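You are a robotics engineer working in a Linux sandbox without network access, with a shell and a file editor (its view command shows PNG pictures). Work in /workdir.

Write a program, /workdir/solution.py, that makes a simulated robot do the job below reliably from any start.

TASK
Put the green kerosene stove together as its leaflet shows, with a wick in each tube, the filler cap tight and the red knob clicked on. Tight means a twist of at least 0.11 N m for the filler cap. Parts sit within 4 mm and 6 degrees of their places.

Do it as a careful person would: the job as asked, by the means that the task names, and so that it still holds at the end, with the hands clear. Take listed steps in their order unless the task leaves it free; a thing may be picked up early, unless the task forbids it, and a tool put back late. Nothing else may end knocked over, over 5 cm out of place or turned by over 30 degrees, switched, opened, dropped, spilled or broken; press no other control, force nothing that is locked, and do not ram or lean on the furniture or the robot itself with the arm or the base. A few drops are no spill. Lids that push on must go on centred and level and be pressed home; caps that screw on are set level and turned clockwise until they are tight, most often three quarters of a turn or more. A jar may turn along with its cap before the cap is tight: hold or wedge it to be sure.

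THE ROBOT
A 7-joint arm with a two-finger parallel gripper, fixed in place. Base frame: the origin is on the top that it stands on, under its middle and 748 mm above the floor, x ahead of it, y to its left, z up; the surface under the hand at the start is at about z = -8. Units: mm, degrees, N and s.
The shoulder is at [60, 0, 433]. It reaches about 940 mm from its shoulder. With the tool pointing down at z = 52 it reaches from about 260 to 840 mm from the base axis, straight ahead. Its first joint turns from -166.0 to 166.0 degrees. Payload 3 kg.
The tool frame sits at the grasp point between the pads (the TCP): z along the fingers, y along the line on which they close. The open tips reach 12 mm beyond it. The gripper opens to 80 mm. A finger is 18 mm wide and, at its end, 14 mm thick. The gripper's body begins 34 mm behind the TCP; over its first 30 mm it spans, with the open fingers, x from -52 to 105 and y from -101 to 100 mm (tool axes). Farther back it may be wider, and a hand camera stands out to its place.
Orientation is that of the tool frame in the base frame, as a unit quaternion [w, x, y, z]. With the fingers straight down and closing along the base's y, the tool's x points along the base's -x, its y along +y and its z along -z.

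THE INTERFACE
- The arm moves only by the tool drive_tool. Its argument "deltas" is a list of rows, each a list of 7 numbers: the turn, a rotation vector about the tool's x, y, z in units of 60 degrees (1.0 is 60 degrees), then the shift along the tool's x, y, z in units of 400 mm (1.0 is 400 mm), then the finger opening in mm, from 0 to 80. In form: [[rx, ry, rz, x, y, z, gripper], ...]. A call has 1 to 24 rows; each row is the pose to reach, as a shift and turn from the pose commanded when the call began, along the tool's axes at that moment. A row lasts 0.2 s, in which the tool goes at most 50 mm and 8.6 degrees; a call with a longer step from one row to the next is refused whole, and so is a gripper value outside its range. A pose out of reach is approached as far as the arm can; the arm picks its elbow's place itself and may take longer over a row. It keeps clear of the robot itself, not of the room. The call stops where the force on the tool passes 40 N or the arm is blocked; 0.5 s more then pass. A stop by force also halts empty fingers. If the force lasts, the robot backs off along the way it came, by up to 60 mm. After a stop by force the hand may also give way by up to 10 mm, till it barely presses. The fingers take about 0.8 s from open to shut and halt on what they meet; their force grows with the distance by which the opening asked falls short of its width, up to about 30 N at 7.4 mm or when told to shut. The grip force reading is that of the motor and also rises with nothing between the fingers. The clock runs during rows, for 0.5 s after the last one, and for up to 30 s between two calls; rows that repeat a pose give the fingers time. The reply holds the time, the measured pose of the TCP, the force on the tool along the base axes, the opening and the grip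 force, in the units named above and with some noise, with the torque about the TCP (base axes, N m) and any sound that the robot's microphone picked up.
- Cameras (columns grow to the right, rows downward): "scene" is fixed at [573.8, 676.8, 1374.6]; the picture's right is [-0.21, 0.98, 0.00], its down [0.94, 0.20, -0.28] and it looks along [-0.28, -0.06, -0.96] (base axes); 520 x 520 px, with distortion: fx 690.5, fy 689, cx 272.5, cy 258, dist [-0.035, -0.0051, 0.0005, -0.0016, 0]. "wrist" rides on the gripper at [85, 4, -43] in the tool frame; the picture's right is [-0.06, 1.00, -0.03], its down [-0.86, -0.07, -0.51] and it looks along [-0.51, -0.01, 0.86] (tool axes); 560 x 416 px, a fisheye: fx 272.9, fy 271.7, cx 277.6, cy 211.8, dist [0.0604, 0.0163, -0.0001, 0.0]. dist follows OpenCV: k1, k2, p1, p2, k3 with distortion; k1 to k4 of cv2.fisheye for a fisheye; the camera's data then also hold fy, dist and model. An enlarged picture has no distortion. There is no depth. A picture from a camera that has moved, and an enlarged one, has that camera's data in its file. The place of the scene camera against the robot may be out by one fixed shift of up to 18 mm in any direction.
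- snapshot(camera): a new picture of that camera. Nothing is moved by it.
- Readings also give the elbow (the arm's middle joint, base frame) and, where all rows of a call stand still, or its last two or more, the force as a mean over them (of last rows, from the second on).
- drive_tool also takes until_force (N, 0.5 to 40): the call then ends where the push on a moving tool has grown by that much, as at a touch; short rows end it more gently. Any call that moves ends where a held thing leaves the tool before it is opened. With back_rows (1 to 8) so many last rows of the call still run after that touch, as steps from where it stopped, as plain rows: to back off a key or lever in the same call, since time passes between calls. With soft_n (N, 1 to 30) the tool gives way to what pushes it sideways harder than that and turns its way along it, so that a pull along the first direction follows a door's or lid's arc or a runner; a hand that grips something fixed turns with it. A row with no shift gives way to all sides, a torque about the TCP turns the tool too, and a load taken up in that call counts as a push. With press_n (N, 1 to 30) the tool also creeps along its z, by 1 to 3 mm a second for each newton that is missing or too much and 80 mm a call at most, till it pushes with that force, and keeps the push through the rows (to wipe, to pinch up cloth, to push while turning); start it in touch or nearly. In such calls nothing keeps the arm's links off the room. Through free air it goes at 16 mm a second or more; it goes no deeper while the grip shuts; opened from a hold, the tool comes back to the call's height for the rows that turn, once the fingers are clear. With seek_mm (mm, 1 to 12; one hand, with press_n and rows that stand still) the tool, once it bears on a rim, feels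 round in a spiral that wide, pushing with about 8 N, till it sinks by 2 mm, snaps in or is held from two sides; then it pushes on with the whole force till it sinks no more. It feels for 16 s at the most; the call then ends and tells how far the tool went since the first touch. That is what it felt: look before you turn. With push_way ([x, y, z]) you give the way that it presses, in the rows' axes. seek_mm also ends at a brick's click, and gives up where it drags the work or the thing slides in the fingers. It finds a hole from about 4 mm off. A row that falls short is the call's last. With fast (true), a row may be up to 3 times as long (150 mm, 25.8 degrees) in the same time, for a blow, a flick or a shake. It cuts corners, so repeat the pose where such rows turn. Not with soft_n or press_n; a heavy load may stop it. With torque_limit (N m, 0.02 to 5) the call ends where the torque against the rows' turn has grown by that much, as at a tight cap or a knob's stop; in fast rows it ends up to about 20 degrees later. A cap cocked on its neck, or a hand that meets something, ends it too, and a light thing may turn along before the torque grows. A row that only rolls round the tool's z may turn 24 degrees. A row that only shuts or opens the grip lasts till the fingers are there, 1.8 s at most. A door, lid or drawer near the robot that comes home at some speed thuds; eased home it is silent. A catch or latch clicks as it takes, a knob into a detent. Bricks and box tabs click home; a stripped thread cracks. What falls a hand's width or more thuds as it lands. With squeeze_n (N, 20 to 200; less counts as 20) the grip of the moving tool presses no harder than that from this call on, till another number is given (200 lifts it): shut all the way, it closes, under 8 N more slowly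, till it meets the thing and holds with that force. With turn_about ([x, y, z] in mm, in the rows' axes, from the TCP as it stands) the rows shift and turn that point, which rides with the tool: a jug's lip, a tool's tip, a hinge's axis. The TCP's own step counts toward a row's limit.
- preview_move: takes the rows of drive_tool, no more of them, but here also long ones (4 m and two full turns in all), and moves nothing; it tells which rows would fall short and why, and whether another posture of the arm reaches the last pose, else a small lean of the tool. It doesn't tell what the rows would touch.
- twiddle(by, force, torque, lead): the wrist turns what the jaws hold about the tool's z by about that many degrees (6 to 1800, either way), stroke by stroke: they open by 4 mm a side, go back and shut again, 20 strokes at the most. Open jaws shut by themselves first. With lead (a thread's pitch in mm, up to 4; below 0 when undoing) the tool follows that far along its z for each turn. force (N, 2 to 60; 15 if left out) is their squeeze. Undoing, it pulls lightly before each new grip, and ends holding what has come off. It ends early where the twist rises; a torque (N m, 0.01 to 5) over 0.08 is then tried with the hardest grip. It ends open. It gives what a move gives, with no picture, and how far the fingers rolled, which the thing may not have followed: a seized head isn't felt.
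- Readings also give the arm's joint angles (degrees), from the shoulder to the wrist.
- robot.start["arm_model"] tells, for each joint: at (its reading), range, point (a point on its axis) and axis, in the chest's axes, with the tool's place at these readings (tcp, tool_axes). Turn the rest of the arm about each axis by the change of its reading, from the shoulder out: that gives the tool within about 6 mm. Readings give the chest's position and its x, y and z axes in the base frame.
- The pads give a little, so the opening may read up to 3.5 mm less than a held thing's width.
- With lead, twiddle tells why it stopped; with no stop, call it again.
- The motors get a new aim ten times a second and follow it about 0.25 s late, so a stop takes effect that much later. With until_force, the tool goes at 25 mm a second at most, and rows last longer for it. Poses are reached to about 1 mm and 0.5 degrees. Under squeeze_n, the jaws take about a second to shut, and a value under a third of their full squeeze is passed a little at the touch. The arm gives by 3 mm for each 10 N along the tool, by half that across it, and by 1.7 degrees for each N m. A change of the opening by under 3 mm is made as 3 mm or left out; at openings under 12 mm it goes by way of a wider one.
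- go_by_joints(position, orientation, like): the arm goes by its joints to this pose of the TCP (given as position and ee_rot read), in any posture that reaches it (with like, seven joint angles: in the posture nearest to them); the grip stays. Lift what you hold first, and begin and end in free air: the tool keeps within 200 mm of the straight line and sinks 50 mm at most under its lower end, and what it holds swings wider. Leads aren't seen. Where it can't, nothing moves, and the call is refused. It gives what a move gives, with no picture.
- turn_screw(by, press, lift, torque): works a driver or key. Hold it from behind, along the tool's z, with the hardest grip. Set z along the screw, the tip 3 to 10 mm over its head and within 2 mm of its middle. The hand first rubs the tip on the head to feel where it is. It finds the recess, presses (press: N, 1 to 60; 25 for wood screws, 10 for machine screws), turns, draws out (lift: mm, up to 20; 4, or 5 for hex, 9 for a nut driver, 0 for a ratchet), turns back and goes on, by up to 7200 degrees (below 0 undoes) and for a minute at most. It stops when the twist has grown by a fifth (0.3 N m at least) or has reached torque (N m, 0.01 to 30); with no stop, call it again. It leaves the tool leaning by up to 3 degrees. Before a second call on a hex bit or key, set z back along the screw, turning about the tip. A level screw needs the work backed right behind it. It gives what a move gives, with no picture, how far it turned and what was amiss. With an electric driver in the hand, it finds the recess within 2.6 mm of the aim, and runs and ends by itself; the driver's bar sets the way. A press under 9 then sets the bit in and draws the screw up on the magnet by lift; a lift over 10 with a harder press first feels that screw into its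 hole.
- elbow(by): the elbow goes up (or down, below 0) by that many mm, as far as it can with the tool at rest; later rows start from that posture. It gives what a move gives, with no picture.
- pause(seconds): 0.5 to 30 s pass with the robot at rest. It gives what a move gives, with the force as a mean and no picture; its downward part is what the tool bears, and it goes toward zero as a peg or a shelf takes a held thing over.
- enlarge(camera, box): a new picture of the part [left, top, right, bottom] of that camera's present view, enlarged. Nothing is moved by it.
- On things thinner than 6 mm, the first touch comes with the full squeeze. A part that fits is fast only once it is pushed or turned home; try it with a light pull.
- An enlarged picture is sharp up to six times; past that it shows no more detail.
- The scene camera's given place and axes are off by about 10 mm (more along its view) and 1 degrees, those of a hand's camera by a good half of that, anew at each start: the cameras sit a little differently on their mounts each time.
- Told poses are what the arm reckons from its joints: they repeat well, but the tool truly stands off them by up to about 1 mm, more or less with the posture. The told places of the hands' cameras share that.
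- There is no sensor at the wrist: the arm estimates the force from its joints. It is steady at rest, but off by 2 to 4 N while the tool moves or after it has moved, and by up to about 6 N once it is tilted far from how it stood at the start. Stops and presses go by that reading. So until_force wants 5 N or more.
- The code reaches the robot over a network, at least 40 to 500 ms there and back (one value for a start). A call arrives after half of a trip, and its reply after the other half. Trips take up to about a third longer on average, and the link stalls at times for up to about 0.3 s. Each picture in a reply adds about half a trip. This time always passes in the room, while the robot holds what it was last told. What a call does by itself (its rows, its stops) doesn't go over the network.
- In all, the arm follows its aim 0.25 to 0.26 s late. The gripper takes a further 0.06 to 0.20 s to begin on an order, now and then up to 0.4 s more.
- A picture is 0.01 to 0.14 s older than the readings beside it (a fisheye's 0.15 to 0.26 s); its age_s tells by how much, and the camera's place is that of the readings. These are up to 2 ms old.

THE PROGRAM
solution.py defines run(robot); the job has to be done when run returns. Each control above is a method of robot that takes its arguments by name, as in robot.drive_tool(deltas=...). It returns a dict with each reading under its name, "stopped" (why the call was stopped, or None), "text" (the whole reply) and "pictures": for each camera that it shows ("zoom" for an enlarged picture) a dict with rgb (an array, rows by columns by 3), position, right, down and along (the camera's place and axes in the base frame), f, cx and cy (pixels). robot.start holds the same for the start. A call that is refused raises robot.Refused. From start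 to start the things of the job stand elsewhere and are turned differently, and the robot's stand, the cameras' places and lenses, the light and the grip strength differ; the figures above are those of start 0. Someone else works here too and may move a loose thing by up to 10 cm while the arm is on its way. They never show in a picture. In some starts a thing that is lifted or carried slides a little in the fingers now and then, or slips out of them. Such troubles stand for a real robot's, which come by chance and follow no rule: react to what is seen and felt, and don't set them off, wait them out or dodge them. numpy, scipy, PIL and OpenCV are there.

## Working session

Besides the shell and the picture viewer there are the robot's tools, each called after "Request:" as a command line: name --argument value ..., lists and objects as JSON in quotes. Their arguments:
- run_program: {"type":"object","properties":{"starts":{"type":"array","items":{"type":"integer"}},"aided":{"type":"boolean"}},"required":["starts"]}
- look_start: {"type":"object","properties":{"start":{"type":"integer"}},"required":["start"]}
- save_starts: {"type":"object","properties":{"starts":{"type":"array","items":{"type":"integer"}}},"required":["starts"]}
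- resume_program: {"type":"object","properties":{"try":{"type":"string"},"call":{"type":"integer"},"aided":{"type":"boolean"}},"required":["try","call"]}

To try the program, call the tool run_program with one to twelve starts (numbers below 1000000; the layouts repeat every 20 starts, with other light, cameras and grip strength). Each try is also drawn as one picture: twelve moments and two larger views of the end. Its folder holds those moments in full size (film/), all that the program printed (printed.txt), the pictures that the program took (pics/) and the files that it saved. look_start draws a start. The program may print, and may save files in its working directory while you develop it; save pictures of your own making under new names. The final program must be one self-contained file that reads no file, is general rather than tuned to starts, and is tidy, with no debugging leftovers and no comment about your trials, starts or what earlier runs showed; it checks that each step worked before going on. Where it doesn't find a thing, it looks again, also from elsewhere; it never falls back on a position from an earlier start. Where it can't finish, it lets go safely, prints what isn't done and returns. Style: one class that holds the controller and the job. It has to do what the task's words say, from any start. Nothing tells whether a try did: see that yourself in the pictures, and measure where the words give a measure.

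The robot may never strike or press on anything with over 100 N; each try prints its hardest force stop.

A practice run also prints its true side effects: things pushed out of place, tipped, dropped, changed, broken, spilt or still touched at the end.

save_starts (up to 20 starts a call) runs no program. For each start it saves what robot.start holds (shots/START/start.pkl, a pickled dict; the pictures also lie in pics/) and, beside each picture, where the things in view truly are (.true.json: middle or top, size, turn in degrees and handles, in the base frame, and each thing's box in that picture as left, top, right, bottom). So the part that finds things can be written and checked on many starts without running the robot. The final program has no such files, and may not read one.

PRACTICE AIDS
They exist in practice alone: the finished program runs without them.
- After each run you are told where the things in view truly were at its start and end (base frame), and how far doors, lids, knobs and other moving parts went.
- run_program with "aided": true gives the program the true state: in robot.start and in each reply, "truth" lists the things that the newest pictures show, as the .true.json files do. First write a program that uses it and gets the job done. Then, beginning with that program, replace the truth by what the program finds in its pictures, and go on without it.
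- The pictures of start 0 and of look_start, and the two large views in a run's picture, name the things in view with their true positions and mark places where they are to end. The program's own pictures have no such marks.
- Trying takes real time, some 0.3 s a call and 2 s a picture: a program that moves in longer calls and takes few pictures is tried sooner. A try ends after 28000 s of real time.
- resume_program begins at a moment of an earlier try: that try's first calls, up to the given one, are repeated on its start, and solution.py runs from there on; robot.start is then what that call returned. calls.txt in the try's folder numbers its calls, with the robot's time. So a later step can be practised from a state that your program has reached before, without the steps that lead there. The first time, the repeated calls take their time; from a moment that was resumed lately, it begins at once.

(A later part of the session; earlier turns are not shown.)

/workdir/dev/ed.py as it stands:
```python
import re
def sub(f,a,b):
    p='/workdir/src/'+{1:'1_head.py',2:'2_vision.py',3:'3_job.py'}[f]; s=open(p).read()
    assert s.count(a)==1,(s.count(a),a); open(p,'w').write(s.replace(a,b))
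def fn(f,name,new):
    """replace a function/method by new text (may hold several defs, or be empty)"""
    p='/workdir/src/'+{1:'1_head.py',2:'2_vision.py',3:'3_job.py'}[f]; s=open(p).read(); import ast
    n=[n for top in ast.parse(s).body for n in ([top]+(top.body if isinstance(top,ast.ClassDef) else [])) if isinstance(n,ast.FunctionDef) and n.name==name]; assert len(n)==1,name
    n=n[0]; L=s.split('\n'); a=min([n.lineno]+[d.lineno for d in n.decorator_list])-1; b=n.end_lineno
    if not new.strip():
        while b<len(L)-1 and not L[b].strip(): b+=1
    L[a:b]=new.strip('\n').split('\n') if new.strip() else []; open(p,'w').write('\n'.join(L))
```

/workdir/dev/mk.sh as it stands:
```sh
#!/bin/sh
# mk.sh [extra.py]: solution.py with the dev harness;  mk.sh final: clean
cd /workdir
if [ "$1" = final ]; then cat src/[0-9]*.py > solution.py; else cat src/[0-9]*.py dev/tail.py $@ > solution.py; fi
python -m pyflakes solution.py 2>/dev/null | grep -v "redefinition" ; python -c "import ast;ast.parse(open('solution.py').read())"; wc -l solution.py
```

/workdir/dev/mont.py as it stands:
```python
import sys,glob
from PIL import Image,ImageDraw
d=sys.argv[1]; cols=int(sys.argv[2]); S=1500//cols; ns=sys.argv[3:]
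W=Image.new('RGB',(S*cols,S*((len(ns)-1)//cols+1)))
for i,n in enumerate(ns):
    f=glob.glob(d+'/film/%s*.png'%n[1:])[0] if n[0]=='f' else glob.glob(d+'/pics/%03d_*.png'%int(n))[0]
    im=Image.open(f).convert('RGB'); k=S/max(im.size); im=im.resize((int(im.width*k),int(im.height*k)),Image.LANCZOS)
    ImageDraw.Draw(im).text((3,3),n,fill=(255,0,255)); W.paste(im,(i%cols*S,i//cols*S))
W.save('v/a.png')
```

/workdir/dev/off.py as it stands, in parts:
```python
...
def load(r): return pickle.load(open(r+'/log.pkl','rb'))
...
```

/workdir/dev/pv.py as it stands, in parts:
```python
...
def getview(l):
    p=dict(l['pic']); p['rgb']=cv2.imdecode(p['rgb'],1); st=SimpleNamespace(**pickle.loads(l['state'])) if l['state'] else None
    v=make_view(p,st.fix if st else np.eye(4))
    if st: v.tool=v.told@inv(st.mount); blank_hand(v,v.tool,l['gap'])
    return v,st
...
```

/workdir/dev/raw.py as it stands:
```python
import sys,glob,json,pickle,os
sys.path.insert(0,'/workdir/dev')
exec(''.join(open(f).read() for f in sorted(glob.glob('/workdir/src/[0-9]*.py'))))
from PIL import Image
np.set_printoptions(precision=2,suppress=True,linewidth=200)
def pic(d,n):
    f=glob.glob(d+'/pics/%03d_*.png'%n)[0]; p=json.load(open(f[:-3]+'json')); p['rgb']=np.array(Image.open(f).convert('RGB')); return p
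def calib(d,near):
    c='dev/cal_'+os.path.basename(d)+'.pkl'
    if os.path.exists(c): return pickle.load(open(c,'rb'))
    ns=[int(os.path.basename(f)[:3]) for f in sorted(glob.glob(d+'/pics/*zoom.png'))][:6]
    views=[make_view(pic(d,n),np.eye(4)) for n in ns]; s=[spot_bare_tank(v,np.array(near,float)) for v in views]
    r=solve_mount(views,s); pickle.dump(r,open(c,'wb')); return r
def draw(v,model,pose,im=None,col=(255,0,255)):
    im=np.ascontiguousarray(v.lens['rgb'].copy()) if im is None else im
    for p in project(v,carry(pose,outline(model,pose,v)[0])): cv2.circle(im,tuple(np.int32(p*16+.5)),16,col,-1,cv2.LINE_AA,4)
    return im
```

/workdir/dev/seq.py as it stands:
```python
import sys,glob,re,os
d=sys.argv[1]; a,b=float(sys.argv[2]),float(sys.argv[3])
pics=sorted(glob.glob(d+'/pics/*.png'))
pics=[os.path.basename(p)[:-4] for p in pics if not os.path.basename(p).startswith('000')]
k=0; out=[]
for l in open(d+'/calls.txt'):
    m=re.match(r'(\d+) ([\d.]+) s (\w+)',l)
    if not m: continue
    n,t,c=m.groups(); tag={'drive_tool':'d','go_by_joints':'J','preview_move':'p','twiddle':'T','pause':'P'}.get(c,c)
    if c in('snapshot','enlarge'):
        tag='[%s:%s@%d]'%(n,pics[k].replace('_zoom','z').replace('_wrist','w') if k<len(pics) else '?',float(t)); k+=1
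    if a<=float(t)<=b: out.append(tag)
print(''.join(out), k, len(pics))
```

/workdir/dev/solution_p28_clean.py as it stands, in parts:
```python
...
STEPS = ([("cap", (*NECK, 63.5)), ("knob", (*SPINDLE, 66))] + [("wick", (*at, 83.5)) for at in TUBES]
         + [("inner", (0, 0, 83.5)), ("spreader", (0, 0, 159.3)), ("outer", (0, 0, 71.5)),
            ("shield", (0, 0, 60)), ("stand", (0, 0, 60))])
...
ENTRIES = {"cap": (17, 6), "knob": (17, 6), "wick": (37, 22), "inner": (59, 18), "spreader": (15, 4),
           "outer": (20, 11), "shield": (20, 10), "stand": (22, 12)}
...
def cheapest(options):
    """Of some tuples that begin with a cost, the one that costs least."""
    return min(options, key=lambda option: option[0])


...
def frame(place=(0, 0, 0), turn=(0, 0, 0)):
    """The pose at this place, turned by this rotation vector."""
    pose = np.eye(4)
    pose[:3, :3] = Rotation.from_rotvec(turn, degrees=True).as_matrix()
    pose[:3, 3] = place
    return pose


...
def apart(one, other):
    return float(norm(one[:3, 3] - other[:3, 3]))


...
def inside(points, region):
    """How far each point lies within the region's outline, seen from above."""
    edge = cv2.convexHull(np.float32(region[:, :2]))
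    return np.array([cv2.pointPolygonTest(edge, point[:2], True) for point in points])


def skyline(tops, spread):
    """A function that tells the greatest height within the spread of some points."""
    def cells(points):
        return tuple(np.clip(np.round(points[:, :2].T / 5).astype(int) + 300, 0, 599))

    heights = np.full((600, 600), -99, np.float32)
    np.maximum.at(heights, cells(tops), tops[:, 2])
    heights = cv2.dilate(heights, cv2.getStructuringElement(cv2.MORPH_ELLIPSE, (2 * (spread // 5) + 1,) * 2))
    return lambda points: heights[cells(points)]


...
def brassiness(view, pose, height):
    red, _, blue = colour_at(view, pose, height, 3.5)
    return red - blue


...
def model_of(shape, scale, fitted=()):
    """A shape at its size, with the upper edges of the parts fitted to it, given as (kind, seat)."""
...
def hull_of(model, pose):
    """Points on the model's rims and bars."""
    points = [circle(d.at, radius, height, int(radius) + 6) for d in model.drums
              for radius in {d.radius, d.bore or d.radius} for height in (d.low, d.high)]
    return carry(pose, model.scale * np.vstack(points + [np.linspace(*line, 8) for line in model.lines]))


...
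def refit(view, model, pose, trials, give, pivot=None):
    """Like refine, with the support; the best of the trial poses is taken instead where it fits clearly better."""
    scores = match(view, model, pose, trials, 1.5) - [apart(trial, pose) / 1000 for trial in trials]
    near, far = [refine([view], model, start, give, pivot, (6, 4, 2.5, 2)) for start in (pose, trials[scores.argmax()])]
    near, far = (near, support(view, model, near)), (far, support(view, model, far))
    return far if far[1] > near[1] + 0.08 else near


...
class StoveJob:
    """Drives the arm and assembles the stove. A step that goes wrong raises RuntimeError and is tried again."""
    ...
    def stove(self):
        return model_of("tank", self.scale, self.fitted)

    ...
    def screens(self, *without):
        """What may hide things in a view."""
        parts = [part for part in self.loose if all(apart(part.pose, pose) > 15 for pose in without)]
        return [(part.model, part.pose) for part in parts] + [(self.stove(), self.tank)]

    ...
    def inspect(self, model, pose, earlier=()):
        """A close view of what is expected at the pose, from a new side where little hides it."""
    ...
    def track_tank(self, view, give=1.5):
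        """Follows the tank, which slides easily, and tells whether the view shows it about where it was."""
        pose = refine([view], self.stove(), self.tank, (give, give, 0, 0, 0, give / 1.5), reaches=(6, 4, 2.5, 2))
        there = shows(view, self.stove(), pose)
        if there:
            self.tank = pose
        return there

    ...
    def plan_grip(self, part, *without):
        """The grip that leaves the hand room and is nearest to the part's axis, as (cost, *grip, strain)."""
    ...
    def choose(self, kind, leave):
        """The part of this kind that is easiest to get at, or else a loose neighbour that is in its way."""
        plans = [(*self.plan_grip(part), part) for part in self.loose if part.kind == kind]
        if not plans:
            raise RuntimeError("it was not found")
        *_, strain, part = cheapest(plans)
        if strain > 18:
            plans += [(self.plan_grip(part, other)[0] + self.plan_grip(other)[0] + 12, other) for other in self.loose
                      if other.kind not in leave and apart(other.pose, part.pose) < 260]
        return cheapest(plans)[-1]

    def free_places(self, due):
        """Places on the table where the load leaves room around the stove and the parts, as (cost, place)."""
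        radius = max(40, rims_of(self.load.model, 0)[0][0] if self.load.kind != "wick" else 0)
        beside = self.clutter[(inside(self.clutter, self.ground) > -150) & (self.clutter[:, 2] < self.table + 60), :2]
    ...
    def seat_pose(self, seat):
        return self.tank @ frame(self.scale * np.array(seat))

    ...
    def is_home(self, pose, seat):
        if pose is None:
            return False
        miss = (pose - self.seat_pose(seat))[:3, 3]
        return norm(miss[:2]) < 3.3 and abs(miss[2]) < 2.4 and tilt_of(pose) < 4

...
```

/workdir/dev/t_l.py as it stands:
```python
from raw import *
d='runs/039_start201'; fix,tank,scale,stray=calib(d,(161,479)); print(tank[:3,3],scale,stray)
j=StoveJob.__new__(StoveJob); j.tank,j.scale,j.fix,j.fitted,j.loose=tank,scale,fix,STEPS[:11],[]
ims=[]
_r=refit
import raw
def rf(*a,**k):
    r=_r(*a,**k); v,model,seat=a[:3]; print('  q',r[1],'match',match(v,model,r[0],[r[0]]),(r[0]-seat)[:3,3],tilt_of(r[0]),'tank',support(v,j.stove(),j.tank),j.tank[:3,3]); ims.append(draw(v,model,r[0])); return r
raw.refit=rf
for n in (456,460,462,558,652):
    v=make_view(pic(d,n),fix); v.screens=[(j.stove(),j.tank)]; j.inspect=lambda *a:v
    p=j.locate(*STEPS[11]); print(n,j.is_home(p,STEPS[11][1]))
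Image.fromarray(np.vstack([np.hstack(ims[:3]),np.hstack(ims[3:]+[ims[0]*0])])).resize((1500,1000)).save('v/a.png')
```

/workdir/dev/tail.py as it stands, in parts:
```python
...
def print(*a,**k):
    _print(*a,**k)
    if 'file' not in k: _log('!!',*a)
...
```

View /workdir/v/a.png

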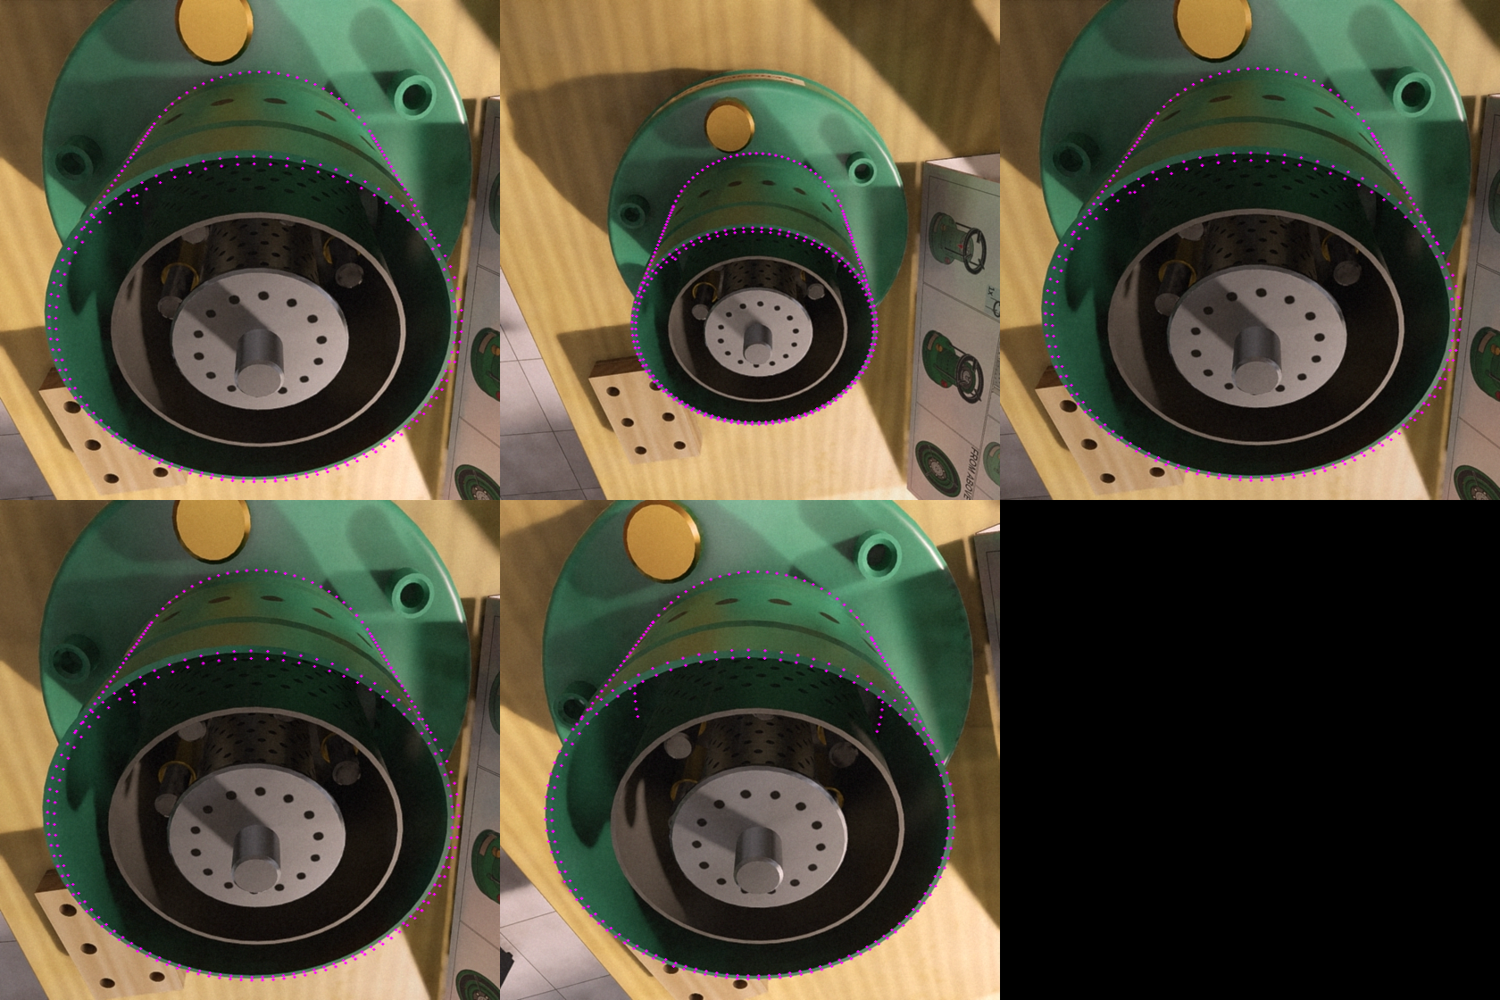

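```bash
cd /workdir/dev; cat > p29.py <<'E'
from ed import *
fn(3,'locate','''
    def locate(self, kind, seat, earlier=()):
        """Looks for the part on or over its seat, in doubt from a second side; gives its pose, or None."""
        model = model_of(kind, self.scale)
        view = self.inspect(model, self.seat_pose(seat), earlier)
        view.screens[-1] = (model, self.seat_pose(seat))
        self.track_tank(view)
        view.screens[-1] = (self.stove(), self.tank)
        home = self.seat_pose(seat)
        leans, shifts = ([0], [0]) if kind == "wick" else (range(-8, 9, 2), np.arange(-3, 3.1, 0.3))
        trials = [home @ frame((0, 0, height), (a, b, 0))
                  for height, a, b in product(range(0, ENTRIES[kind][0], 2), leans, leans)]
        trials += [home @ frame((x, y, 0)) for x, y in product(shifts, shifts)]
        pose, quality = refit(view, model, home, trials, (0.5, 0.5, 1, 1, 1, 0))
        if kind == "wick":
            empty_tube = brassiness(view, pose, 31 * self.scale) > brassiness(view, self.tank, 103 * self.scale) + 0.52
            return pose if quality > 0.68 and not empty_tube else None
        if quality > 0.55:
            return pose
        return self.locate(kind, seat, [view]) if quality > 0.35 and not earlier else None
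''')
sub(3,'''        *_, strain, part = cheapest(plans)
        if strain > 18:
            plans += [(self.plan_grip(part, other)[0] + self.plan_grip(other)[0] + 12, other) for other in self.loose
                      if other.kind not in leave and apart(other.pose, part.pose) < 260]
        return cheapest(plans)[-1]
''','''        *_, strain, part = cheapest(plans)
        others = [other for other in self.loose if other.kind not in leave and apart(other.pose, part.pose) < 260]
        for other in others:
            if overhangs(hull_of(other.model, other.pose), hull_of(part.model, part.pose)):
                return other
        if strain > 18:
            plans += [(self.plan_grip(part, other)[0] + self.plan_grip(other)[0] + 12, other) for other in others]
        return cheapest(plans)[-1]
''')
sub(1,'''def skyline(tops, spread):''','''def overhangs(one, other):
    """Whether any of one thing's points lie above the other's, so that it would be lifted along."""
    return any((inside(one, other) > -3) & (one[:, 2] > other[:, 2].max()))


def skyline(tops, spread):''')
E
python p29.py; cd ..; python dev/t_l.py; dev/mk.sh
```

```text
[161.37 479.34  -2.07] 1.0180221475715152 0.4185461334260373
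  q 0.9058348536491394 match [0.79] [ 1.88 -0.08 -0.12] 0.1264922796239505 tank 0.7129549980163574 [161.03 479.39  -2.07]
456 True
  q 0.9241877198219299 match [0.8] [ 1.93 -0.03 -0.22] 0.19042950534157974 tank 0.745780348777771 [161.15 479.63  -2.07]
460 True
  q 0.9227550625801086 match [0.78] [ 1.93  0.   -0.07] 0.10192737504026035 tank 0.6842532157897949 [160.93 479.28  -2.07]
462 True
  q 0.9258251786231995 match [0.79] [1.91 0.04 0.05] 0.11231250848454222 tank 0.6994689106941223 [160.8  479.58  -2.07]
558 True
  q 0.908336877822876 match [0.77] [1.57 0.   0.08] 0.06800958600358634 tank 0.6809811592102051 [161.27 479.52  -2.07]
652 True
1690 solution.py
```

```bash
cd /workdir; cat dev/pv.py | head -20; cat > dev/t_l2.py <<'E'
from pv import *
import pv,collections
res=collections.defaultdict(list); _r=refit; last=[]
def rf(*a,**k):
    r=_r(*a,**k); last.append(r[1]); return r
StoveJob.locate.__globals__['refit']=rf
for R in sorted(glob.glob('runs/038*'))+sorted(glob.glob('runs/037*'))[:6]:
    D=load(R)
    for l in D['pics']:
        if not l['who'].startswith('inspect<locate'): continue
        for d in (0,1):
            v,st=getview(l); j=StoveJob.__new__(StoveJob); j.__dict__.update(vars(st)); k=len(j.fitted)+d
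            if k>12 or STEPS[k][0]=='wick': continue
            j.fitted=STEPS[:k]; v.screens=j.screens(); j.inspect=lambda *a:v; last.clear()
            p=j.locate(*STEPS[k],[1]); res[STEPS[k][0],d].append(last[0])
            if d==0 and not j.is_home(p,STEPS[k][1]): print(R,STEPS[k][0],'not home',last)
for k,v in sorted(res.items()): v=np.sort(v); print(k,len(v),np.round(v[:4] if k[1]==0 else v[-4:],2).tolist())
E
time python dev/t_l2.py
```

```text
# pv.py RUN cols idx... : logged pictures with the fitted outlines (env S, O, RAW=1, ALL=1, C=crop half size about the fit)
from off import *
def rundir(run): return run if os.path.exists(run) else 'runs/'+run if os.path.exists('runs/'+run) else sorted(glob.glob(f'runs/{run}*'))[-1]
def getview(l):
    p=dict(l['pic']); p['rgb']=cv2.imdecode(p['rgb'],1); st=SimpleNamespace(**pickle.loads(l['state'])) if l['state'] else None
    v=make_view(p,st.fix if st else np.eye(4))
    if st: v.tool=v.told@inv(st.mount); blank_hand(v,v.tool,l['gap'])
    return v,st
if __name__=='__main__':
    ims=[]; L=None
    for a in [sys.argv[1]+':']+sys.argv[3:]:
        if a.endswith(':'): L=load(rundir(a[:-1]))['pics']; continue
        i=int(a); l=L[i]; v,st=getview(l); k=float(os.environ.get('K',1))
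        im=cv2.resize(v.lens['rgb'][...,::-1],None,fx=k,fy=k,interpolation=cv2.INTER_CUBIC)
        best={}
        for n,f in enumerate(l['fits']):
            key=n if os.environ.get('ALL') else f[0].shape
            if key not in best or f[2]>best[key][2]: best[key]=f
        for (m,p,q,sc),col in zip(best.values(),[(255,255,0),(255,0,255),(0,255,255)]*20):
            v.screens=sc; pts=outline(m,p,v)[0]
runs/038_start325 cap not home [0.9354838728904724]
runs/038_start329 cap not home [0.8204639554023743]
runs/038_start329 shield not home [0.3277709186077118]
runs/038_start331 cap not home [0.9130434989929199]
runs/038_start331 shield not home [0.3463347256183624]
runs/038_start332 cap not home [0.8913043737411499]
runs/038_start333 cap not home [0.8874592781066895]
runs/038_start334 cap not home [0.16808579862117767]
runs/038_start334 cap not home [0.8832864165306091]
runs/038_start335 cap not home [0.8834890127182007]
runs/038_start336 cap not home [0.8139388561248779]
runs/038_start337 cap not home [0.9239130616188049]
runs/038_start338 cap not home [0.8889885544776917]
runs/038_start339 cap not home [0.9462365508079529]
runs/037_start314 cap not home [0.95652174949646]
runs/037_start315 cap not home [0.8592293858528137]
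runs/037_start316 cap not home [0.9552995562553406]
runs/037_start316 outer not home [0.28461310267448425]
runs/037_start316 outer not home [0.28904908895492554]
runs/037_start316 outer not home [0.3050170838832855]
runs/037_start316 outer not home [0.2705225348472595]
runs/037_start316 outer not home [0.2507953643798828]
runs/037_start320 cap not home [0.8829787373542786]
runs/037_start320 spreader not home [0.36829566955566406]
runs/037_start321 cap not home [0.9130434989929199]
runs/037_start321 knob not home [0.19770537316799164]
runs/037_start322 cap not home [0.9032257795333862]
runs/037_start322 shield not home [0.2920950949192047]
('cap', 0) 37 [0.17, 0.75, 0.76, 0.8]
('inner', 0) 18 [0.91, 0.94, 0.94, 0.94]
('inner', 1) 18 [0.43, 0.43, 0.44, 0.44]
('knob', 0) 37 [0.2, 0.86, 0.87, 0.88]
('knob', 1) 37 [0.45, 0.5, 0.51, 0.55]
('outer', 0) 22 [0.25, 0.27, 0.28, 0.29]
('outer', 1) 19 [0.43, 0.43, 0.45, 0.46]
('shield', 0) 20 [0.29, 0.33, 0.35, 0.89]
('shield', 1) 22 [0.35, 0.35, 0.4, 0.45]
('spreader', 0) 19 [0.37, 0.82, 0.82, 0.83]
('spreader', 1) 18 [0.41, 0.44, 0.44, 0.46]
('stand', 0) 17 [0.75, 0.76, 0.78, 0.79]
('stand', 1) 20 [0.38, 0.38, 0.4, 0.42]
real	1m36.517s
user	1m34.625s
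sys	0m0.917s
```

```bash
cd /workdir/dev; python -c "
from ed import *
sub(3,'if quality > 0.55:','if quality > 0.63:')
sub(3,'if quality > 0.35 and not earlier','if quality > 0.4 and not earlier')"; cd ..; dev/mk.sh
```

```text
1690 solution.py
```

Request:
run_program --starts '[200,209,210,340,341,342,343,344,345,346,347,348]' --aided true

```text
start 200: the program ran to its end; ended at 1626 s after 561 calls; force stops 0; side effects: none; picture: runs/040_start200/film.png
truly, at the start (base frame, mm): stove tank middle [168.0, 498.0, 50.0], turned 137.0 degrees; stove wick middle [99.0, 714.0, 25.0], turned -81.0 degrees; stove wick middle [65.0, 688.0, 25.0], turned -174.0 degrees; stove wick middle [72.0, 748.0, 25.0], turned 160.0 degrees; stove wick middle [39.0, 721.0, 25.0], turned -180.0 degrees; stove wick middle [46.0, 781.0, 25.0], turned 47.0 degrees; stove wick middle [13.0, 755.0, 25.0], turned -90.0 degrees; inner flame sleeve middle [-211.0, 667.0, 35.0], turned -61.0 degrees; outer flame sleeve middle [-94.0, 791.0, 42.0], turned 103.0 degrees; flame spreader middle [395.0, 460.0, 6.0], turned -66.0 degrees; heat shield middle [-19.0, 605.0, 50.0], turned 131.0 degrees; pot stand middle [340.0, 301.0, 64.0], turned 131.0 degrees; filler cap middle [170.0, 672.0, 0.0], turned -160.0 degrees; wick knob middle [506.0, 362.0, 1.0], turned 172.0 degrees; plunger middle [414.0, 166.0, 58.0], turned 98.0 degrees; barrel lid middle [505.0, 227.0, 1.0], turned 124.0 degrees
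truly, at the end (base frame, mm): stove tank middle [241.0, 496.0, 50.0], turned 137.0 degrees; stove wick middle [216.0, 520.0, 104.0], turned -113.0 degrees; stove wick middle [208.0, 486.0, 104.0], turned 157.0 degrees; stove wick middle [274.0, 506.0, 104.0], turned 28.0 degrees; stove wick middle [234.0, 462.0, 104.0], turned -35.0 degrees; stove wick middle [267.0, 472.0, 104.0], turned -152.0 degrees; inner flame sleeve middle [242.0, 496.0, 119.0], turned -145.0 degrees; outer flame sleeve middle [242.0, 496.0, 115.0], turned 92.0 degrees; flame spreader middle [243.0, 496.0, 167.0], turned -108.0 degrees; heat shield middle [241.0, 495.0, 110.0], turned 93.0 degrees; pot stand middle [242.0, 496.0, 124.0], turned 137.0 degrees; filler cap middle [300.0, 559.0, 64.0], turned 128.0 degrees; wick knob middle [155.0, 515.0, 68.0], turned 150.0 degrees; stove leaflet middle [-70.0, 373.0, 120.0], turned 136.0 degrees
filler cap: the hand met something on its way down
The stove is put together.

start 209: the program ran to its end; ended at 1265 s after 511 calls; force stops 0; side effects: none; picture: runs/040_start209/film.png
truly, at the start (base frame, mm): stove tank middle [248.0, 479.0, 46.0], turned 150.0 degrees; stove wick middle [244.0, 711.0, 23.0], turned -91.0 degrees; stove wick middle [213.0, 688.0, 23.0], turned -2.0 degrees; stove wick middle [221.0, 742.0, 23.0], turned -149.0 degrees; stove wick middle [190.0, 719.0, 23.0], turned -68.0 degrees; stove wick middle [197.0, 773.0, 23.0], turned -77.0 degrees; stove wick middle [166.0, 749.0, 23.0], turned -145.0 degrees; inner flame sleeve middle [69.0, 773.0, 32.0], turned 159.0 degrees; outer flame sleeve middle [-76.0, 690.0, 39.0], turned 154.0 degrees; flame spreader middle [419.0,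 529.0, 5.0], turned -144.0 degrees; heat shield middle [99.0, 596.0, 46.0], turned 138.0 degrees; pot stand middle [368.0, 252.0, 58.0], turned 147.0 degrees; filler cap middle [618.0, 318.0, 0.0], turned 119.0 degrees; wick knob middle [519.0, 317.0, 1.0], turned -163.0 degrees; plunger middle [508.0, 169.0, 60.0], turned -178.0 degrees; barrel lid middle [559.0, 238.0, 2.0], turned 91.0 degrees
truly, at the end (base frame, mm): stove tank middle [248.0, 479.0, 46.0], turned 150.0 degrees; stove wick middle [220.0, 494.0, 95.0], turned -92.0 degrees; stove wick middle [248.0, 447.0, 95.0], turned -41.0 degrees; stove wick middle [220.0, 463.0, 95.0], turned -139.0 degrees; stove wick middle [275.0, 464.0, 95.0], turned -88.0 degrees; stove wick middle [275.0, 495.0, 95.0], turned 136.0 degrees; inner flame sleeve middle [248.0, 479.0, 109.0], turned -170.0 degrees; outer flame sleeve middle [247.0, 479.0, 105.0], turned 132.0 degrees; flame spreader middle [248.0, 479.0, 153.0], turned 166.0 degrees; heat shield middle [248.0, 479.0, 101.0], turned -171.0 degrees; pot stand middle [249.0, 479.0, 114.0], turned 150.0 degrees; filler cap middle [287.0, 548.0, 58.0], turned -8.0 degrees; wick knob middle [167.0, 479.0, 62.0], turned 158.0 degrees; stove leaflet middle [-12.0, 398.0, 118.0], turned 135.0 degrees; wick holder middle [205.0, 730.0, 4.0], turned 127.0 degrees
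outer sleeve: it isn't where it was
The stove is put together.

start 210: the program ran to its end; ended at 1274 s after 499 calls; force stops 1, the hardest at 40 N; side effects: none; picture: runs/040_start210/film.png
truly, at the start (base frame, mm): stove tank middle [415.0, 298.0, 49.0], turned 99.0 degrees; stove wick middle [562.0, 485.0, 25.0], turned -165.0 degrees; stove wick middle [524.0, 477.0, 25.0], turned -122.0 degrees; stove wick middle [554.0, 523.0, 25.0], turned 91.0 degrees; stove wick middle [516.0, 515.0, 25.0], turned 4.0 degrees; stove wick middle [547.0, 561.0, 25.0], turned -168.0 degrees; stove wick middle [509.0, 553.0, 25.0], turned -88.0 degrees; inner flame sleeve middle [501.0, 633.0, 34.0], turned 25.0 degrees; outer flame sleeve middle [303.0, 662.0, 41.0], turned 31.0 degrees; flame spreader middle [536.0, -49.0, 8.0], turned -42.0 degrees; heat shield middle [335.0, 24.0, 48.0], turned 9.0 degrees; pot stand middle [364.0, 508.0, 61.0], turned 94.0 degrees; filler cap middle [556.0, 129.0, 2.0], turned 19.0 degrees; wick knob middle [558.0, 177.0, 3.0], turned -103.0 degrees; stove leaflet middle [122.0, 418.0, 125.0], turned 94.0 degrees; folded t-shirt middle [-153.0, 583.0, 36.0], turned -86.0 degrees
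truly, at the end (base frame, mm): stove tank middle [414.0, 299.0, 49.0], turned 99.0 degrees; stove wick middle [420.0, 268.0, 98.0], turned -142.0 degrees; stove wick middle [385.0, 310.0, 98.0], turned 21.0 degrees; stove wick middle [445.0, 288.0, 98.0], turned -86.0 degrees; stove wick middle [390.0, 279.0, 98.0], turned 141.0 degrees; inner flame sleeve middle [414.0, 299.0, 112.0], turned -56.0 degrees; outer flame sleeve middle [413.0, 299.0, 108.0], turned 39.0 degrees; flame spreader middle [414.0, 298.0, 156.0], turned 9.0 degrees; heat shield middle [414.0, 299.0, 104.0], turned 48.0 degrees; pot stand middle [414.0, 300.0, 117.0], turned 100.0 degrees; filler cap middle [493.0, 312.0, 61.0], turned 11.0 degrees; stove leaflet middle [122.0, 418.0, 125.0], turned 94.0 degrees; wick holder middle [535.0, 519.0, 7.0], turned 101.0 degrees
red knob: it isn't where it was
The stove is put together.

start 340: the program ran to its end; ended at 1166 s after 491 calls; force stops 0; side effects: none; picture: runs/040_start340/film.png
truly, at the start (base frame, mm): stove tank middle [168.0, 498.0, 50.0], turned 137.0 degrees; stove wick middle [99.0, 714.0, 25.0], turned -81.0 degrees; stove wick middle [65.0, 688.0, 25.0], turned -174.0 degrees; stove wick middle [72.0, 748.0, 25.0], turned 160.0 degrees; stove wick middle [39.0, 721.0, 25.0], turned -180.0 degrees; stove wick middle [46.0, 781.0, 25.0], turned 47.0 degrees; stove wick middle [13.0, 755.0, 25.0], turned -90.0 degrees; inner flame sleeve middle [-211.0, 667.0, 35.0], turned -61.0 degrees; outer flame sleeve middle [-94.0, 791.0, 42.0], turned 103.0 degrees; flame spreader middle [395.0, 460.0, 6.0], turned -66.0 degrees; heat shield middle [-19.0, 605.0, 50.0], turned 131.0 degrees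; pot stand middle [340.0, 301.0, 64.0], turned 131.0 degrees; filler cap middle [170.0, 672.0, 0.0], turned -160.0 degrees; wick knob middle [506.0, 362.0, 1.0], turned 172.0 degrees; stove leaflet middle [-70.0, 373.0, 120.0], turned 136.0 degrees; wick holder middle [56.0, 735.0, 5.0], turned 128.0 degrees
truly, at the end (base frame, mm): stove tank middle [168.0, 498.0, 50.0], turned 137.0 degrees; stove wick middle [160.0, 464.0, 104.0], turned 172.0 degrees; stove wick middle [135.0, 488.0, 104.0], turned 107.0 degrees; stove wick middle [202.0, 508.0, 104.0], turned 117.0 degrees; stove wick middle [193.0, 474.0, 104.0], turned -6.0 degrees; inner flame sleeve middle [169.0, 498.0, 119.0], turned -94.0 degrees; outer flame sleeve middle [168.0, 497.0, 115.0], turned 91.0 degrees; flame spreader middle [169.0, 498.0, 167.0], turned -149.0 degrees; heat shield middle [167.0, 497.0, 110.0], turned 76.0 degrees; pot stand middle [168.0, 498.0, 124.0], turned 136.0 degrees; filler cap middle [227.0, 561.0, 64.0], turned 166.0 degrees; stove leaflet middle [-70.0, 373.0, 120.0], turned 136.0 degrees
The stove is put together.

start 341: the program ran to its end; ended at 1017 s after 432 calls; force stops 0; side effects: none; picture: runs/040_start341/film.png
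truly, at the start (base frame, mm): stove tank middle [162.0, 479.0, 57.0], turned 52.0 degrees; stove wick middle [160.0, 705.0, 32.0], turned 44.0 degrees; stove wick middle [132.0, 673.0, 32.0], turned 178.0 degrees; stove wick middle [127.0, 733.0, 32.0], turned -177.0 degrees; stove wick middle [100.0, 700.0, 32.0], turned -159.0 degrees; stove wick middle [94.0, 760.0, 32.0], turned -47.0 degrees; stove wick middle [67.0, 727.0, 32.0], turned 28.0 degrees; inner flame sleeve middle [-26.0, 807.0, 41.0], turned -126.0 degrees; outer flame sleeve middle [-118.0, 710.0, 49.0], turned -145.0 degrees; flame spreader middle [523.0, 295.0, 12.0], turned -131.0 degrees; heat shield middle [-5.0, 604.0, 56.0], turned 144.0 degrees; pot stand middle [312.0, 249.0, 71.0], turned 177.0 degrees; filler cap middle [441.0, 368.0, 6.0], turned 82.0 degrees; wick knob middle [247.0, 648.0, 7.0], turned -161.0 degrees; stove leaflet middle [-119.0, 430.0, 126.0], turned 137.0 degrees; wick holder middle [113.0, 716.0, 11.0], turned 140.0 degrees
truly, at the end (base frame, mm): stove tank middle [162.0, 478.0, 57.0], turned 51.0 degrees; stove wick middle [140.0, 450.0, 111.0], turned 160.0 degrees; stove wick middle [175.0, 445.0, 111.0], turned 155.0 degrees; stove wick middle [183.0, 506.0, 111.0], turned -45.0 degrees; stove wick middle [197.0, 474.0, 111.0], turned -80.0 degrees; inner flame sleeve middle [162.0, 478.0, 127.0], turned 126.0 degrees; outer flame sleeve middle [162.0, 479.0, 122.0], turned -170.0 degrees; flame spreader middle [162.0, 477.0, 175.0], turned -83.0 degrees; heat shield middle [161.0, 478.0, 117.0], turned 120.0 degrees; pot stand middle [162.0, 478.0, 132.0], turned 171.0 degrees; filler cap middle [230.0, 424.0, 71.0], turned -24.0 degrees; wick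 knob middle [175.0, 566.0, 75.0], turned 70.0 degrees; stove leaflet middle [-119.0, 430.0, 126.0], turned 137.0 degrees; wick holder middle [113.0, 717.0, 11.0], turned 140.0 degrees
The stove is put together.

start 342: the program ran to its end; ended at 1556 s after 601 calls; force stops 0; side effects: none; picture: runs/040_start342/film.png
truly, at the start (base frame, mm): stove tank middle [86.0, 523.0, 55.0], turned 135.0 degrees; stove wick middle [80.0, 747.0, 30.0], turned 105.0 degrees; stove wick middle [52.0, 716.0, 30.0], turned 22.0 degrees; stove wick middle [50.0, 776.0, 30.0], turned 102.0 degrees; stove wick middle [21.0, 745.0, 30.0], turned 65.0 degrees; stove wick middle [19.0, 805.0, 30.0], turned -147.0 degrees; stove wick middle [-10.0, 774.0, 30.0], turned -26.0 degrees; inner flame sleeve middle [-130.0, 790.0, 39.0], turned -99.0 degrees; outer flame sleeve middle [-233.0, 744.0, 47.0], turned -140.0 degrees; flame spreader middle [404.0, 331.0, 11.0], turned 177.0 degrees; heat shield middle [-129.0, 613.0, 55.0], turned -52.0 degrees; pot stand middle [196.0, 247.0, 69.0], turned 161.0 degrees; filler cap middle [242.0, 474.0, 5.0], turned -92.0 degrees; wick knob middle [365.0, 456.0, 6.0], turned -44.0 degrees; barrel lid middle [353.0, 237.0, 6.0], turned 100.0 degrees; cross handle middle [482.0, 265.0, 11.0], turned 89.0 degrees
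truly, at the end (base frame, mm): stove tank middle [87.0, 524.0, 55.0], turned 135.0 degrees; stove wick middle [62.0, 549.0, 108.0], turned 120.0 degrees; stove wick middle [53.0, 516.0, 108.0], turned -3.0 degrees; stove wick middle [111.0, 500.0, 108.0], turned 106.0 degrees; stove wick middle [77.0, 491.0, 108.0], turned 79.0 degrees; stove wick middle [120.0, 533.0, 108.0], turned -111.0 degrees; inner flame sleeve middle [86.0, 524.0, 124.0], turned -114.0 degrees; outer flame sleeve middle [86.0, 523.0, 119.0], turned -158.0 degrees; flame spreader middle [87.0, 524.0, 171.0], turned -139.0 degrees; heat shield middle [87.0, 523.0, 115.0], turned -91.0 degrees; pot stand middle [87.0, 524.0, 129.0], turned 135.0 degrees; filler cap middle [148.0, 584.0, 68.0], turned 159.0 degrees; wick knob middle [3.0, 547.0, 72.0], turned 11.0 degrees; stove leaflet middle [-233.0, 445.0, 129.0], turned 135.0 degrees; wick holder middle [35.0, 761.0, 10.0], turned 137.0 degrees
heat shield: it slipped out of the fingers
pot stand: it isn't where it was
The stove is put together.

start 343: the program ran to its end; ended at 1234 s after 525 calls; force stops 0; side effects: none; picture: runs/040_start343/film.png
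truly, at the start (base frame, mm): stove tank middle [423.0, 318.0, 48.0], turned 104.0 degrees; stove wick middle [525.0, 508.0, 24.0], turned -134.0 degrees; stove wick middle [484.0, 503.0, 24.0], turned 27.0 degrees; stove wick middle [520.0, 549.0, 24.0], turned 96.0 degrees; stove wick middle [479.0, 544.0, 24.0], turned -162.0 degrees; stove wick middle [515.0, 590.0, 24.0], turned 13.0 degrees; stove wick middle [474.0, 585.0, 24.0], turned -156.0 degrees; inner flame sleeve middle [536.0, 693.0, 33.0], turned -18.0 degrees; outer flame sleeve middle [395.0, 531.0, 40.0], turned -80.0 degrees; flame spreader middle [576.0, 49.0, 5.0], turned 64.0 degrees; heat shield middle [363.0, 662.0, 48.0], turned 96.0 degrees; pot stand middle [378.0, 46.0, 62.0], turned 177.0 degrees; filler cap middle [603.0, 311.0, -1.0], turned 71.0 degrees; wick knob middle [574.0, 146.0, 0.0], turned -151.0 degrees
truly, at the end (base frame, mm): stove tank middle [423.0, 318.0, 48.0], turned 104.0 degrees; stove wick middle [431.0, 286.0, 101.0], turned 11.0 degrees; stove wick middle [390.0, 328.0, 101.0], turned 29.0 degrees; stove wick middle [456.0, 309.0, 101.0], turned 111.0 degrees; stove wick middle [399.0, 295.0, 101.0], turned -90.0 degrees; inner flame sleeve middle [423.0, 318.0, 116.0], turned -120.0 degrees; outer flame sleeve middle [423.0, 319.0, 112.0], turned -87.0 degrees; flame spreader middle [424.0, 318.0, 163.0], turned 28.0 degrees; heat shield middle [424.0, 318.0, 107.0], turned 95.0 degrees; pot stand middle [423.0, 319.0, 121.0], turned -137.0 degrees; filler cap middle [506.0, 338.0, 62.0], turned -130.0 degrees; stove leaflet middle [175.0, 458.0, 118.0], turned 94.0 degrees; wick holder middle [500.0, 546.0, 4.0], turned 97.0 degrees
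heat shield: it slipped out of the fingers
The stove is put together.

start 344: the program ran to its end; ended at 1086 s after 434 calls; force stops 0; side effects: none; picture: runs/040_start344/film.png
truly, at the start (base frame, mm): stove tank middle [118.0, 447.0, 48.0], turned 129.0 degrees; stove wick middle [222.0, 583.0, 24.0], turned 50.0 degrees; stove wick middle [195.0, 555.0, 24.0], turned 178.0 degrees; stove wick middle [194.0, 610.0, 24.0], turned -41.0 degrees; stove wick middle [167.0, 583.0, 24.0], turned -174.0 degrees; stove wick middle [167.0, 638.0, 24.0], turned -155.0 degrees; stove wick middle [139.0, 610.0, 24.0], turned -169.0 degrees; inner flame sleeve middle [37.0, 722.0, 33.0], turned 31.0 degrees; outer flame sleeve middle [-132.0, 699.0, 40.0], turned 107.0 degrees; flame spreader middle [420.0, 326.0, 7.0], turned 113.0 degrees; heat shield middle [288.0, 224.0, 47.0], turned 129.0 degrees; pot stand middle [-21.0, 600.0, 60.0], turned 160.0 degrees; filler cap middle [544.0, 226.0, 1.0], turned 22.0 degrees; wick knob middle [289.0, 477.0, 2.0], turned 35.0 degrees; stove leaflet middle [-169.0, 401.0, 122.0], turned 131.0 degrees; wick holder middle [181.0, 596.0, 6.0], turned 135.0 degrees
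truly, at the end (base frame, mm): stove tank middle [119.0, 448.0, 48.0], turned 128.0 degrees; stove wick middle [99.0, 473.0, 97.0], turned 68.0 degrees; stove wick middle [151.0, 453.0, 97.0], turned 76.0 degrees; stove wick middle [107.0, 418.0, 97.0], turned -22.0 degrees; stove wick middle [139.0, 423.0, 97.0], turned -156.0 degrees; stove wick middle [87.0, 443.0, 97.0], turned 132.0 degrees; inner flame sleeve middle [119.0, 449.0, 111.0], turned 79.0 degrees; outer flame sleeve middle [119.0, 448.0, 107.0], turned 85.0 degrees; flame spreader middle [120.0, 448.0, 156.0], turned 152.0 degrees; heat shield middle [119.0, 448.0, 103.0], turned 147.0 degrees; pot stand middle [119.0, 448.0, 116.0], turned 128.0 degrees; filler cap middle [181.0, 497.0, 60.0], turned 122.0 degrees; wick holder middle [180.0, 596.0, 6.0], turned 135.0 degrees; stove leaflet middle [-169.0, 401.0, 122.0], turned 131.0 degrees
The stove is put together.

start 345: the program ran to its end; ended at 1064 s after 425 calls; force stops 0; side effects: none; picture: runs/040_start345/film.png
truly, at the start (base frame, mm): stove tank middle [92.0, 468.0, 50.0], turned 154.0 degrees; stove wick middle [95.0, 676.0, 26.0], turned -81.0 degrees; stove wick middle [61.0, 656.0, 26.0], turned -17.0 degrees; stove wick middle [75.0, 711.0, 26.0], turned 3.0 degrees; stove wick middle [41.0, 690.0, 26.0], turned -139.0 degrees; stove wick middle [54.0, 745.0, 26.0], turned 178.0 degrees; stove wick middle [20.0, 724.0, 26.0], turned 11.0 degrees; inner flame sleeve middle [-20.0, 780.0, 36.0], turned -157.0 degrees; outer flame sleeve middle [-227.0, 702.0, 43.0], turned 148.0 degrees; flame spreader middle [336.0, 397.0, 8.0], turned 179.0 degrees; heat shield middle [271.0, 251.0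, 50.0], turned -136.0 degrees; pot stand middle [-65.0, 612.0, 63.0], turned 133.0 degrees; filler cap middle [397.0, 459.0, 3.0], turned 103.0 degrees; wick knob middle [475.0, 383.0, 4.0], turned -121.0 degrees; plunger middle [447.0, 207.0, 57.0], turned 152.0 degrees; barrel lid middle [454.0, 285.0, 4.0], turned 157.0 degrees
truly, at the end (base frame, mm): stove tank middle [92.0, 468.0, 50.0], turned 153.0 degrees; stove wick middle [63.0, 483.0, 101.0], turned -88.0 degrees; stove wick middle [121.0, 453.0, 101.0], turned -4.0 degrees; stove wick middle [65.0, 451.0, 101.0], turned -44.0 degrees; stove wick middle [120.0, 486.0, 101.0], turned -89.0 degrees; stove wick middle [94.0, 436.0, 101.0], turned 141.0 degrees; inner flame sleeve middle [93.0, 469.0, 115.0], turned 106.0 degrees; outer flame sleeve middle [93.0, 469.0, 111.0], turned 90.0 degrees; flame spreader middle [93.0, 468.0, 160.0], turned -146.0 degrees; heat shield middle [92.0, 468.0, 107.0], turned -105.0 degrees; pot stand middle [92.0, 468.0, 120.0], turned 153.0 degrees; filler cap middle [129.0, 541.0, 63.0], turned 148.0 degrees; wick knob middle [10.0, 464.0, 67.0], turned -48.0 degrees; stove leaflet middle [-177.0, 419.0, 121.0], turned 138.0 degrees; wick holder middle [58.0, 700.0, 7.0], turned 121.0 degrees
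The stove is put together.

start 346: the program ran to its end; ended at 1157 s after 439 calls; force stops 0; side effects: none; picture: runs/040_start346/film.png
truly, at the start (base frame, mm): stove tank middle [154.0, 450.0, 52.0], turned 135.0 degrees; stove wick middle [172.0, 644.0, 27.0], turned -31.0 degrees; stove wick middle [143.0, 615.0, 27.0], turned 43.0 degrees; stove wick middle [143.0, 674.0, 27.0], turned 9.0 degrees; stove wick middle [114.0, 644.0, 27.0], turned -47.0 degrees; stove wick middle [114.0, 703.0, 27.0], turned -101.0 degrees; stove wick middle [84.0, 674.0, 27.0], turned -3.0 degrees; inner flame sleeve middle [4.0, 795.0, 36.0], turned 170.0 degrees; outer flame sleeve middle [-162.0, 646.0, 44.0], turned -146.0 degrees; flame spreader middle [535.0, 341.0, 8.0], turned -60.0 degrees; heat shield middle [-7.0, 595.0, 51.0], turned 154.0 degrees; pot stand middle [355.0, 216.0, 65.0], turned 122.0 degrees; filler cap middle [226.0, 604.0, 2.0], turned -129.0 degrees; wick knob middle [396.0, 471.0, 3.0], turned 51.0 degrees; stove leaflet middle [-137.0, 399.0, 123.0], turned 139.0 degrees; wick holder middle [128.0, 659.0, 7.0], turned 135.0 degrees
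truly, at the end (base frame, mm): stove tank middle [154.0, 451.0, 52.0], turned 135.0 degrees; stove wick middle [146.0, 417.0, 104.0], turned 4.0 degrees; stove wick middle [179.0, 427.0, 104.0], turned 38.0 degrees; stove wick middle [130.0, 475.0, 104.0], turned -17.0 degrees; stove wick middle [188.0, 459.0, 104.0], turned -122.0 degrees; stove wick middle [122.0, 442.0, 104.0], turned -166.0 degrees; inner flame sleeve middle [155.0, 451.0, 119.0], turned 155.0 degrees; outer flame sleeve middle [155.0, 450.0, 115.0], turned -149.0 degrees; flame spreader middle [155.0, 450.0, 166.0], turned -15.0 degrees; heat shield middle [154.0, 450.0, 110.0], turned 155.0 degrees; pot stand middle [156.0, 451.0, 124.0], turned 135.0 degrees; filler cap middle [214.0, 510.0, 65.0], turned -67.0 degrees; wick knob middle [72.0, 473.0, 69.0], turned 117.0 degrees; stove leaflet middle [-137.0, 399.0, 123.0], turned 139.0 degrees; wick holder middle [128.0, 659.0, 7.0], turned 135.0 degrees
The stove is put together.

start 347: the program ran to its end; ended at 1321 s after 543 calls; force stops 0; side effects: none; picture: runs/040_start347/film.png
truly, at the start (base frame, mm): stove tank middle [185.0, 501.0, 49.0], turned 127.0 degrees; stove wick middle [169.0, 717.0, 24.0], turned 52.0 degrees; stove wick middle [138.0, 687.0, 24.0], turned -175.0 degrees; stove wick middle [140.0, 747.0, 24.0], turned -146.0 degrees; stove wick middle [109.0, 718.0, 24.0], turned -24.0 degrees; stove wick middle [111.0, 778.0, 24.0], turned -19.0 degrees; stove wick middle [80.0, 749.0, 24.0], turned 53.0 degrees; inner flame sleeve middle [28.0, 811.0, 33.0], turned -162.0 degrees; outer flame sleeve middle [-96.0, 751.0, 41.0], turned 40.0 degrees; flame spreader middle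 [376.0, 299.0, 4.0], turned 35.0 degrees; heat shield middle [-21.0, 617.0, 49.0], turned 120.0 degrees; pot stand middle [227.0, 257.0, 63.0], turned 140.0 degrees; filler cap middle [361.0, 365.0, -2.0], turned 128.0 degrees; wick knob middle [504.0, 425.0, -1.0], turned 71.0 degrees; barrel lid middle [451.0, 254.0, 0.0], turned 171.0 degrees; plunger middle [386.0, 124.0, 51.0], turned 167.0 degrees
truly, at the end (base frame, mm): stove tank middle [186.0, 502.0, 49.0], turned 127.0 degrees; stove wick middle [165.0, 530.0, 103.0], turned 59.0 degrees; stove wick middle [172.0, 470.0, 103.0], turned 171.0 degrees; stove wick middle [151.0, 497.0, 103.0], turned -150.0 degrees; stove wick middle [206.0, 474.0, 103.0], turned 43.0 degrees; stove wick middle [221.0, 506.0, 103.0], turned 50.0 degrees; inner flame sleeve middle [186.0, 502.0, 119.0], turned 96.0 degrees; outer flame sleeve middle [187.0, 501.0, 114.0], turned 61.0 degrees; flame spreader middle [187.0, 502.0, 167.0], turned -9.0 degrees; heat shield middle [187.0, 502.0, 109.0], turned 32.0 degrees; pot stand middle [185.0, 501.0, 124.0], turned 128.0 degrees; filler cap middle [255.0, 554.0, 63.0], turned 90.0 degrees; wick knob middle [104.0, 536.0, 67.0], turned 129.0 degrees; wick holder middle [124.0, 733.0, 3.0], turned 134.0 degrees
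outer sleeve: it isn't where it was
The stove is put together.

start 348: the program ran to its end; ended at 1067 s after 458 calls; force stops 0; side effects: none; picture: runs/040_start348/film.png
truly, at the start (base frame, mm): stove tank middle [439.0, 327.0, 49.0], turned 76.0 degrees; stove wick middle [587.0, 504.0, 24.0], turned 134.0 degrees; stove wick middle [546.0, 498.0, 24.0], turned -169.0 degrees; stove wick middle [580.0, 546.0, 24.0], turned 18.0 degrees; stove wick middle [539.0, 539.0, 24.0], turned -99.0 degrees; stove wick middle [574.0, 587.0, 24.0], turned 122.0 degrees; stove wick middle [532.0, 580.0, 24.0], turned 164.0 degrees; inner flame sleeve middle [508.0, 700.0, 34.0], turned 131.0 degrees; outer flame sleeve middle [352.0, 695.0, 41.0], turned -1.0 degrees; flame spreader middle [585.0, -40.0, 5.0], turned 154.0 degrees; heat shield middle [370.0, 558.0, 49.0], turned 87.0 degrees; pot stand middle [380.0, 26.0, 63.0], turned -169.0 degrees; filler cap middle [613.0, 305.0, -1.0], turned 155.0 degrees; wick knob middle [523.0, 114.0, 0.0], turned 137.0 degrees; barrel lid middle [526.0, -105.0, 0.0], turned 90.0 degrees; cross handle middle [619.0, -145.0, 6.0], turned 49.0 degrees
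truly, at the end (base frame, mm): stove tank middle [439.0, 327.0, 49.0], turned 76.0 degrees; stove wick middle [448.0, 360.0, 102.0], turned 140.0 degrees; stove wick middle [415.0, 350.0, 102.0], turned 137.0 degrees; stove wick middle [406.0, 318.0, 102.0], turned 24.0 degrees; stove wick middle [431.0, 294.0, 102.0], turned -123.0 degrees; stove wick middle [463.0, 303.0, 102.0], turned 170.0 degrees; inner flame sleeve middle [439.0, 327.0, 117.0], turned 27.0 degrees; outer flame sleeve middle [438.0, 327.0, 113.0], turned -14.0 degrees; flame spreader middle [440.0, 327.0, 165.0], turned -160.0 degrees; heat shield middle [439.0, 328.0, 108.0], turned 85.0 degrees; pot stand middle [440.0, 327.0, 122.0], turned -164.0 degrees; filler cap middle [522.0, 306.0, 63.0], turned 94.0 degrees; wick knob middle [415.0, 410.0, 67.0], turned 42.0 degrees; stove leaflet middle [175.0, 475.0, 118.0], turned 92.0 degrees; wick holder middle [560.0, 542.0, 4.0], turned 99.0 degrees
The stove is put together.
```

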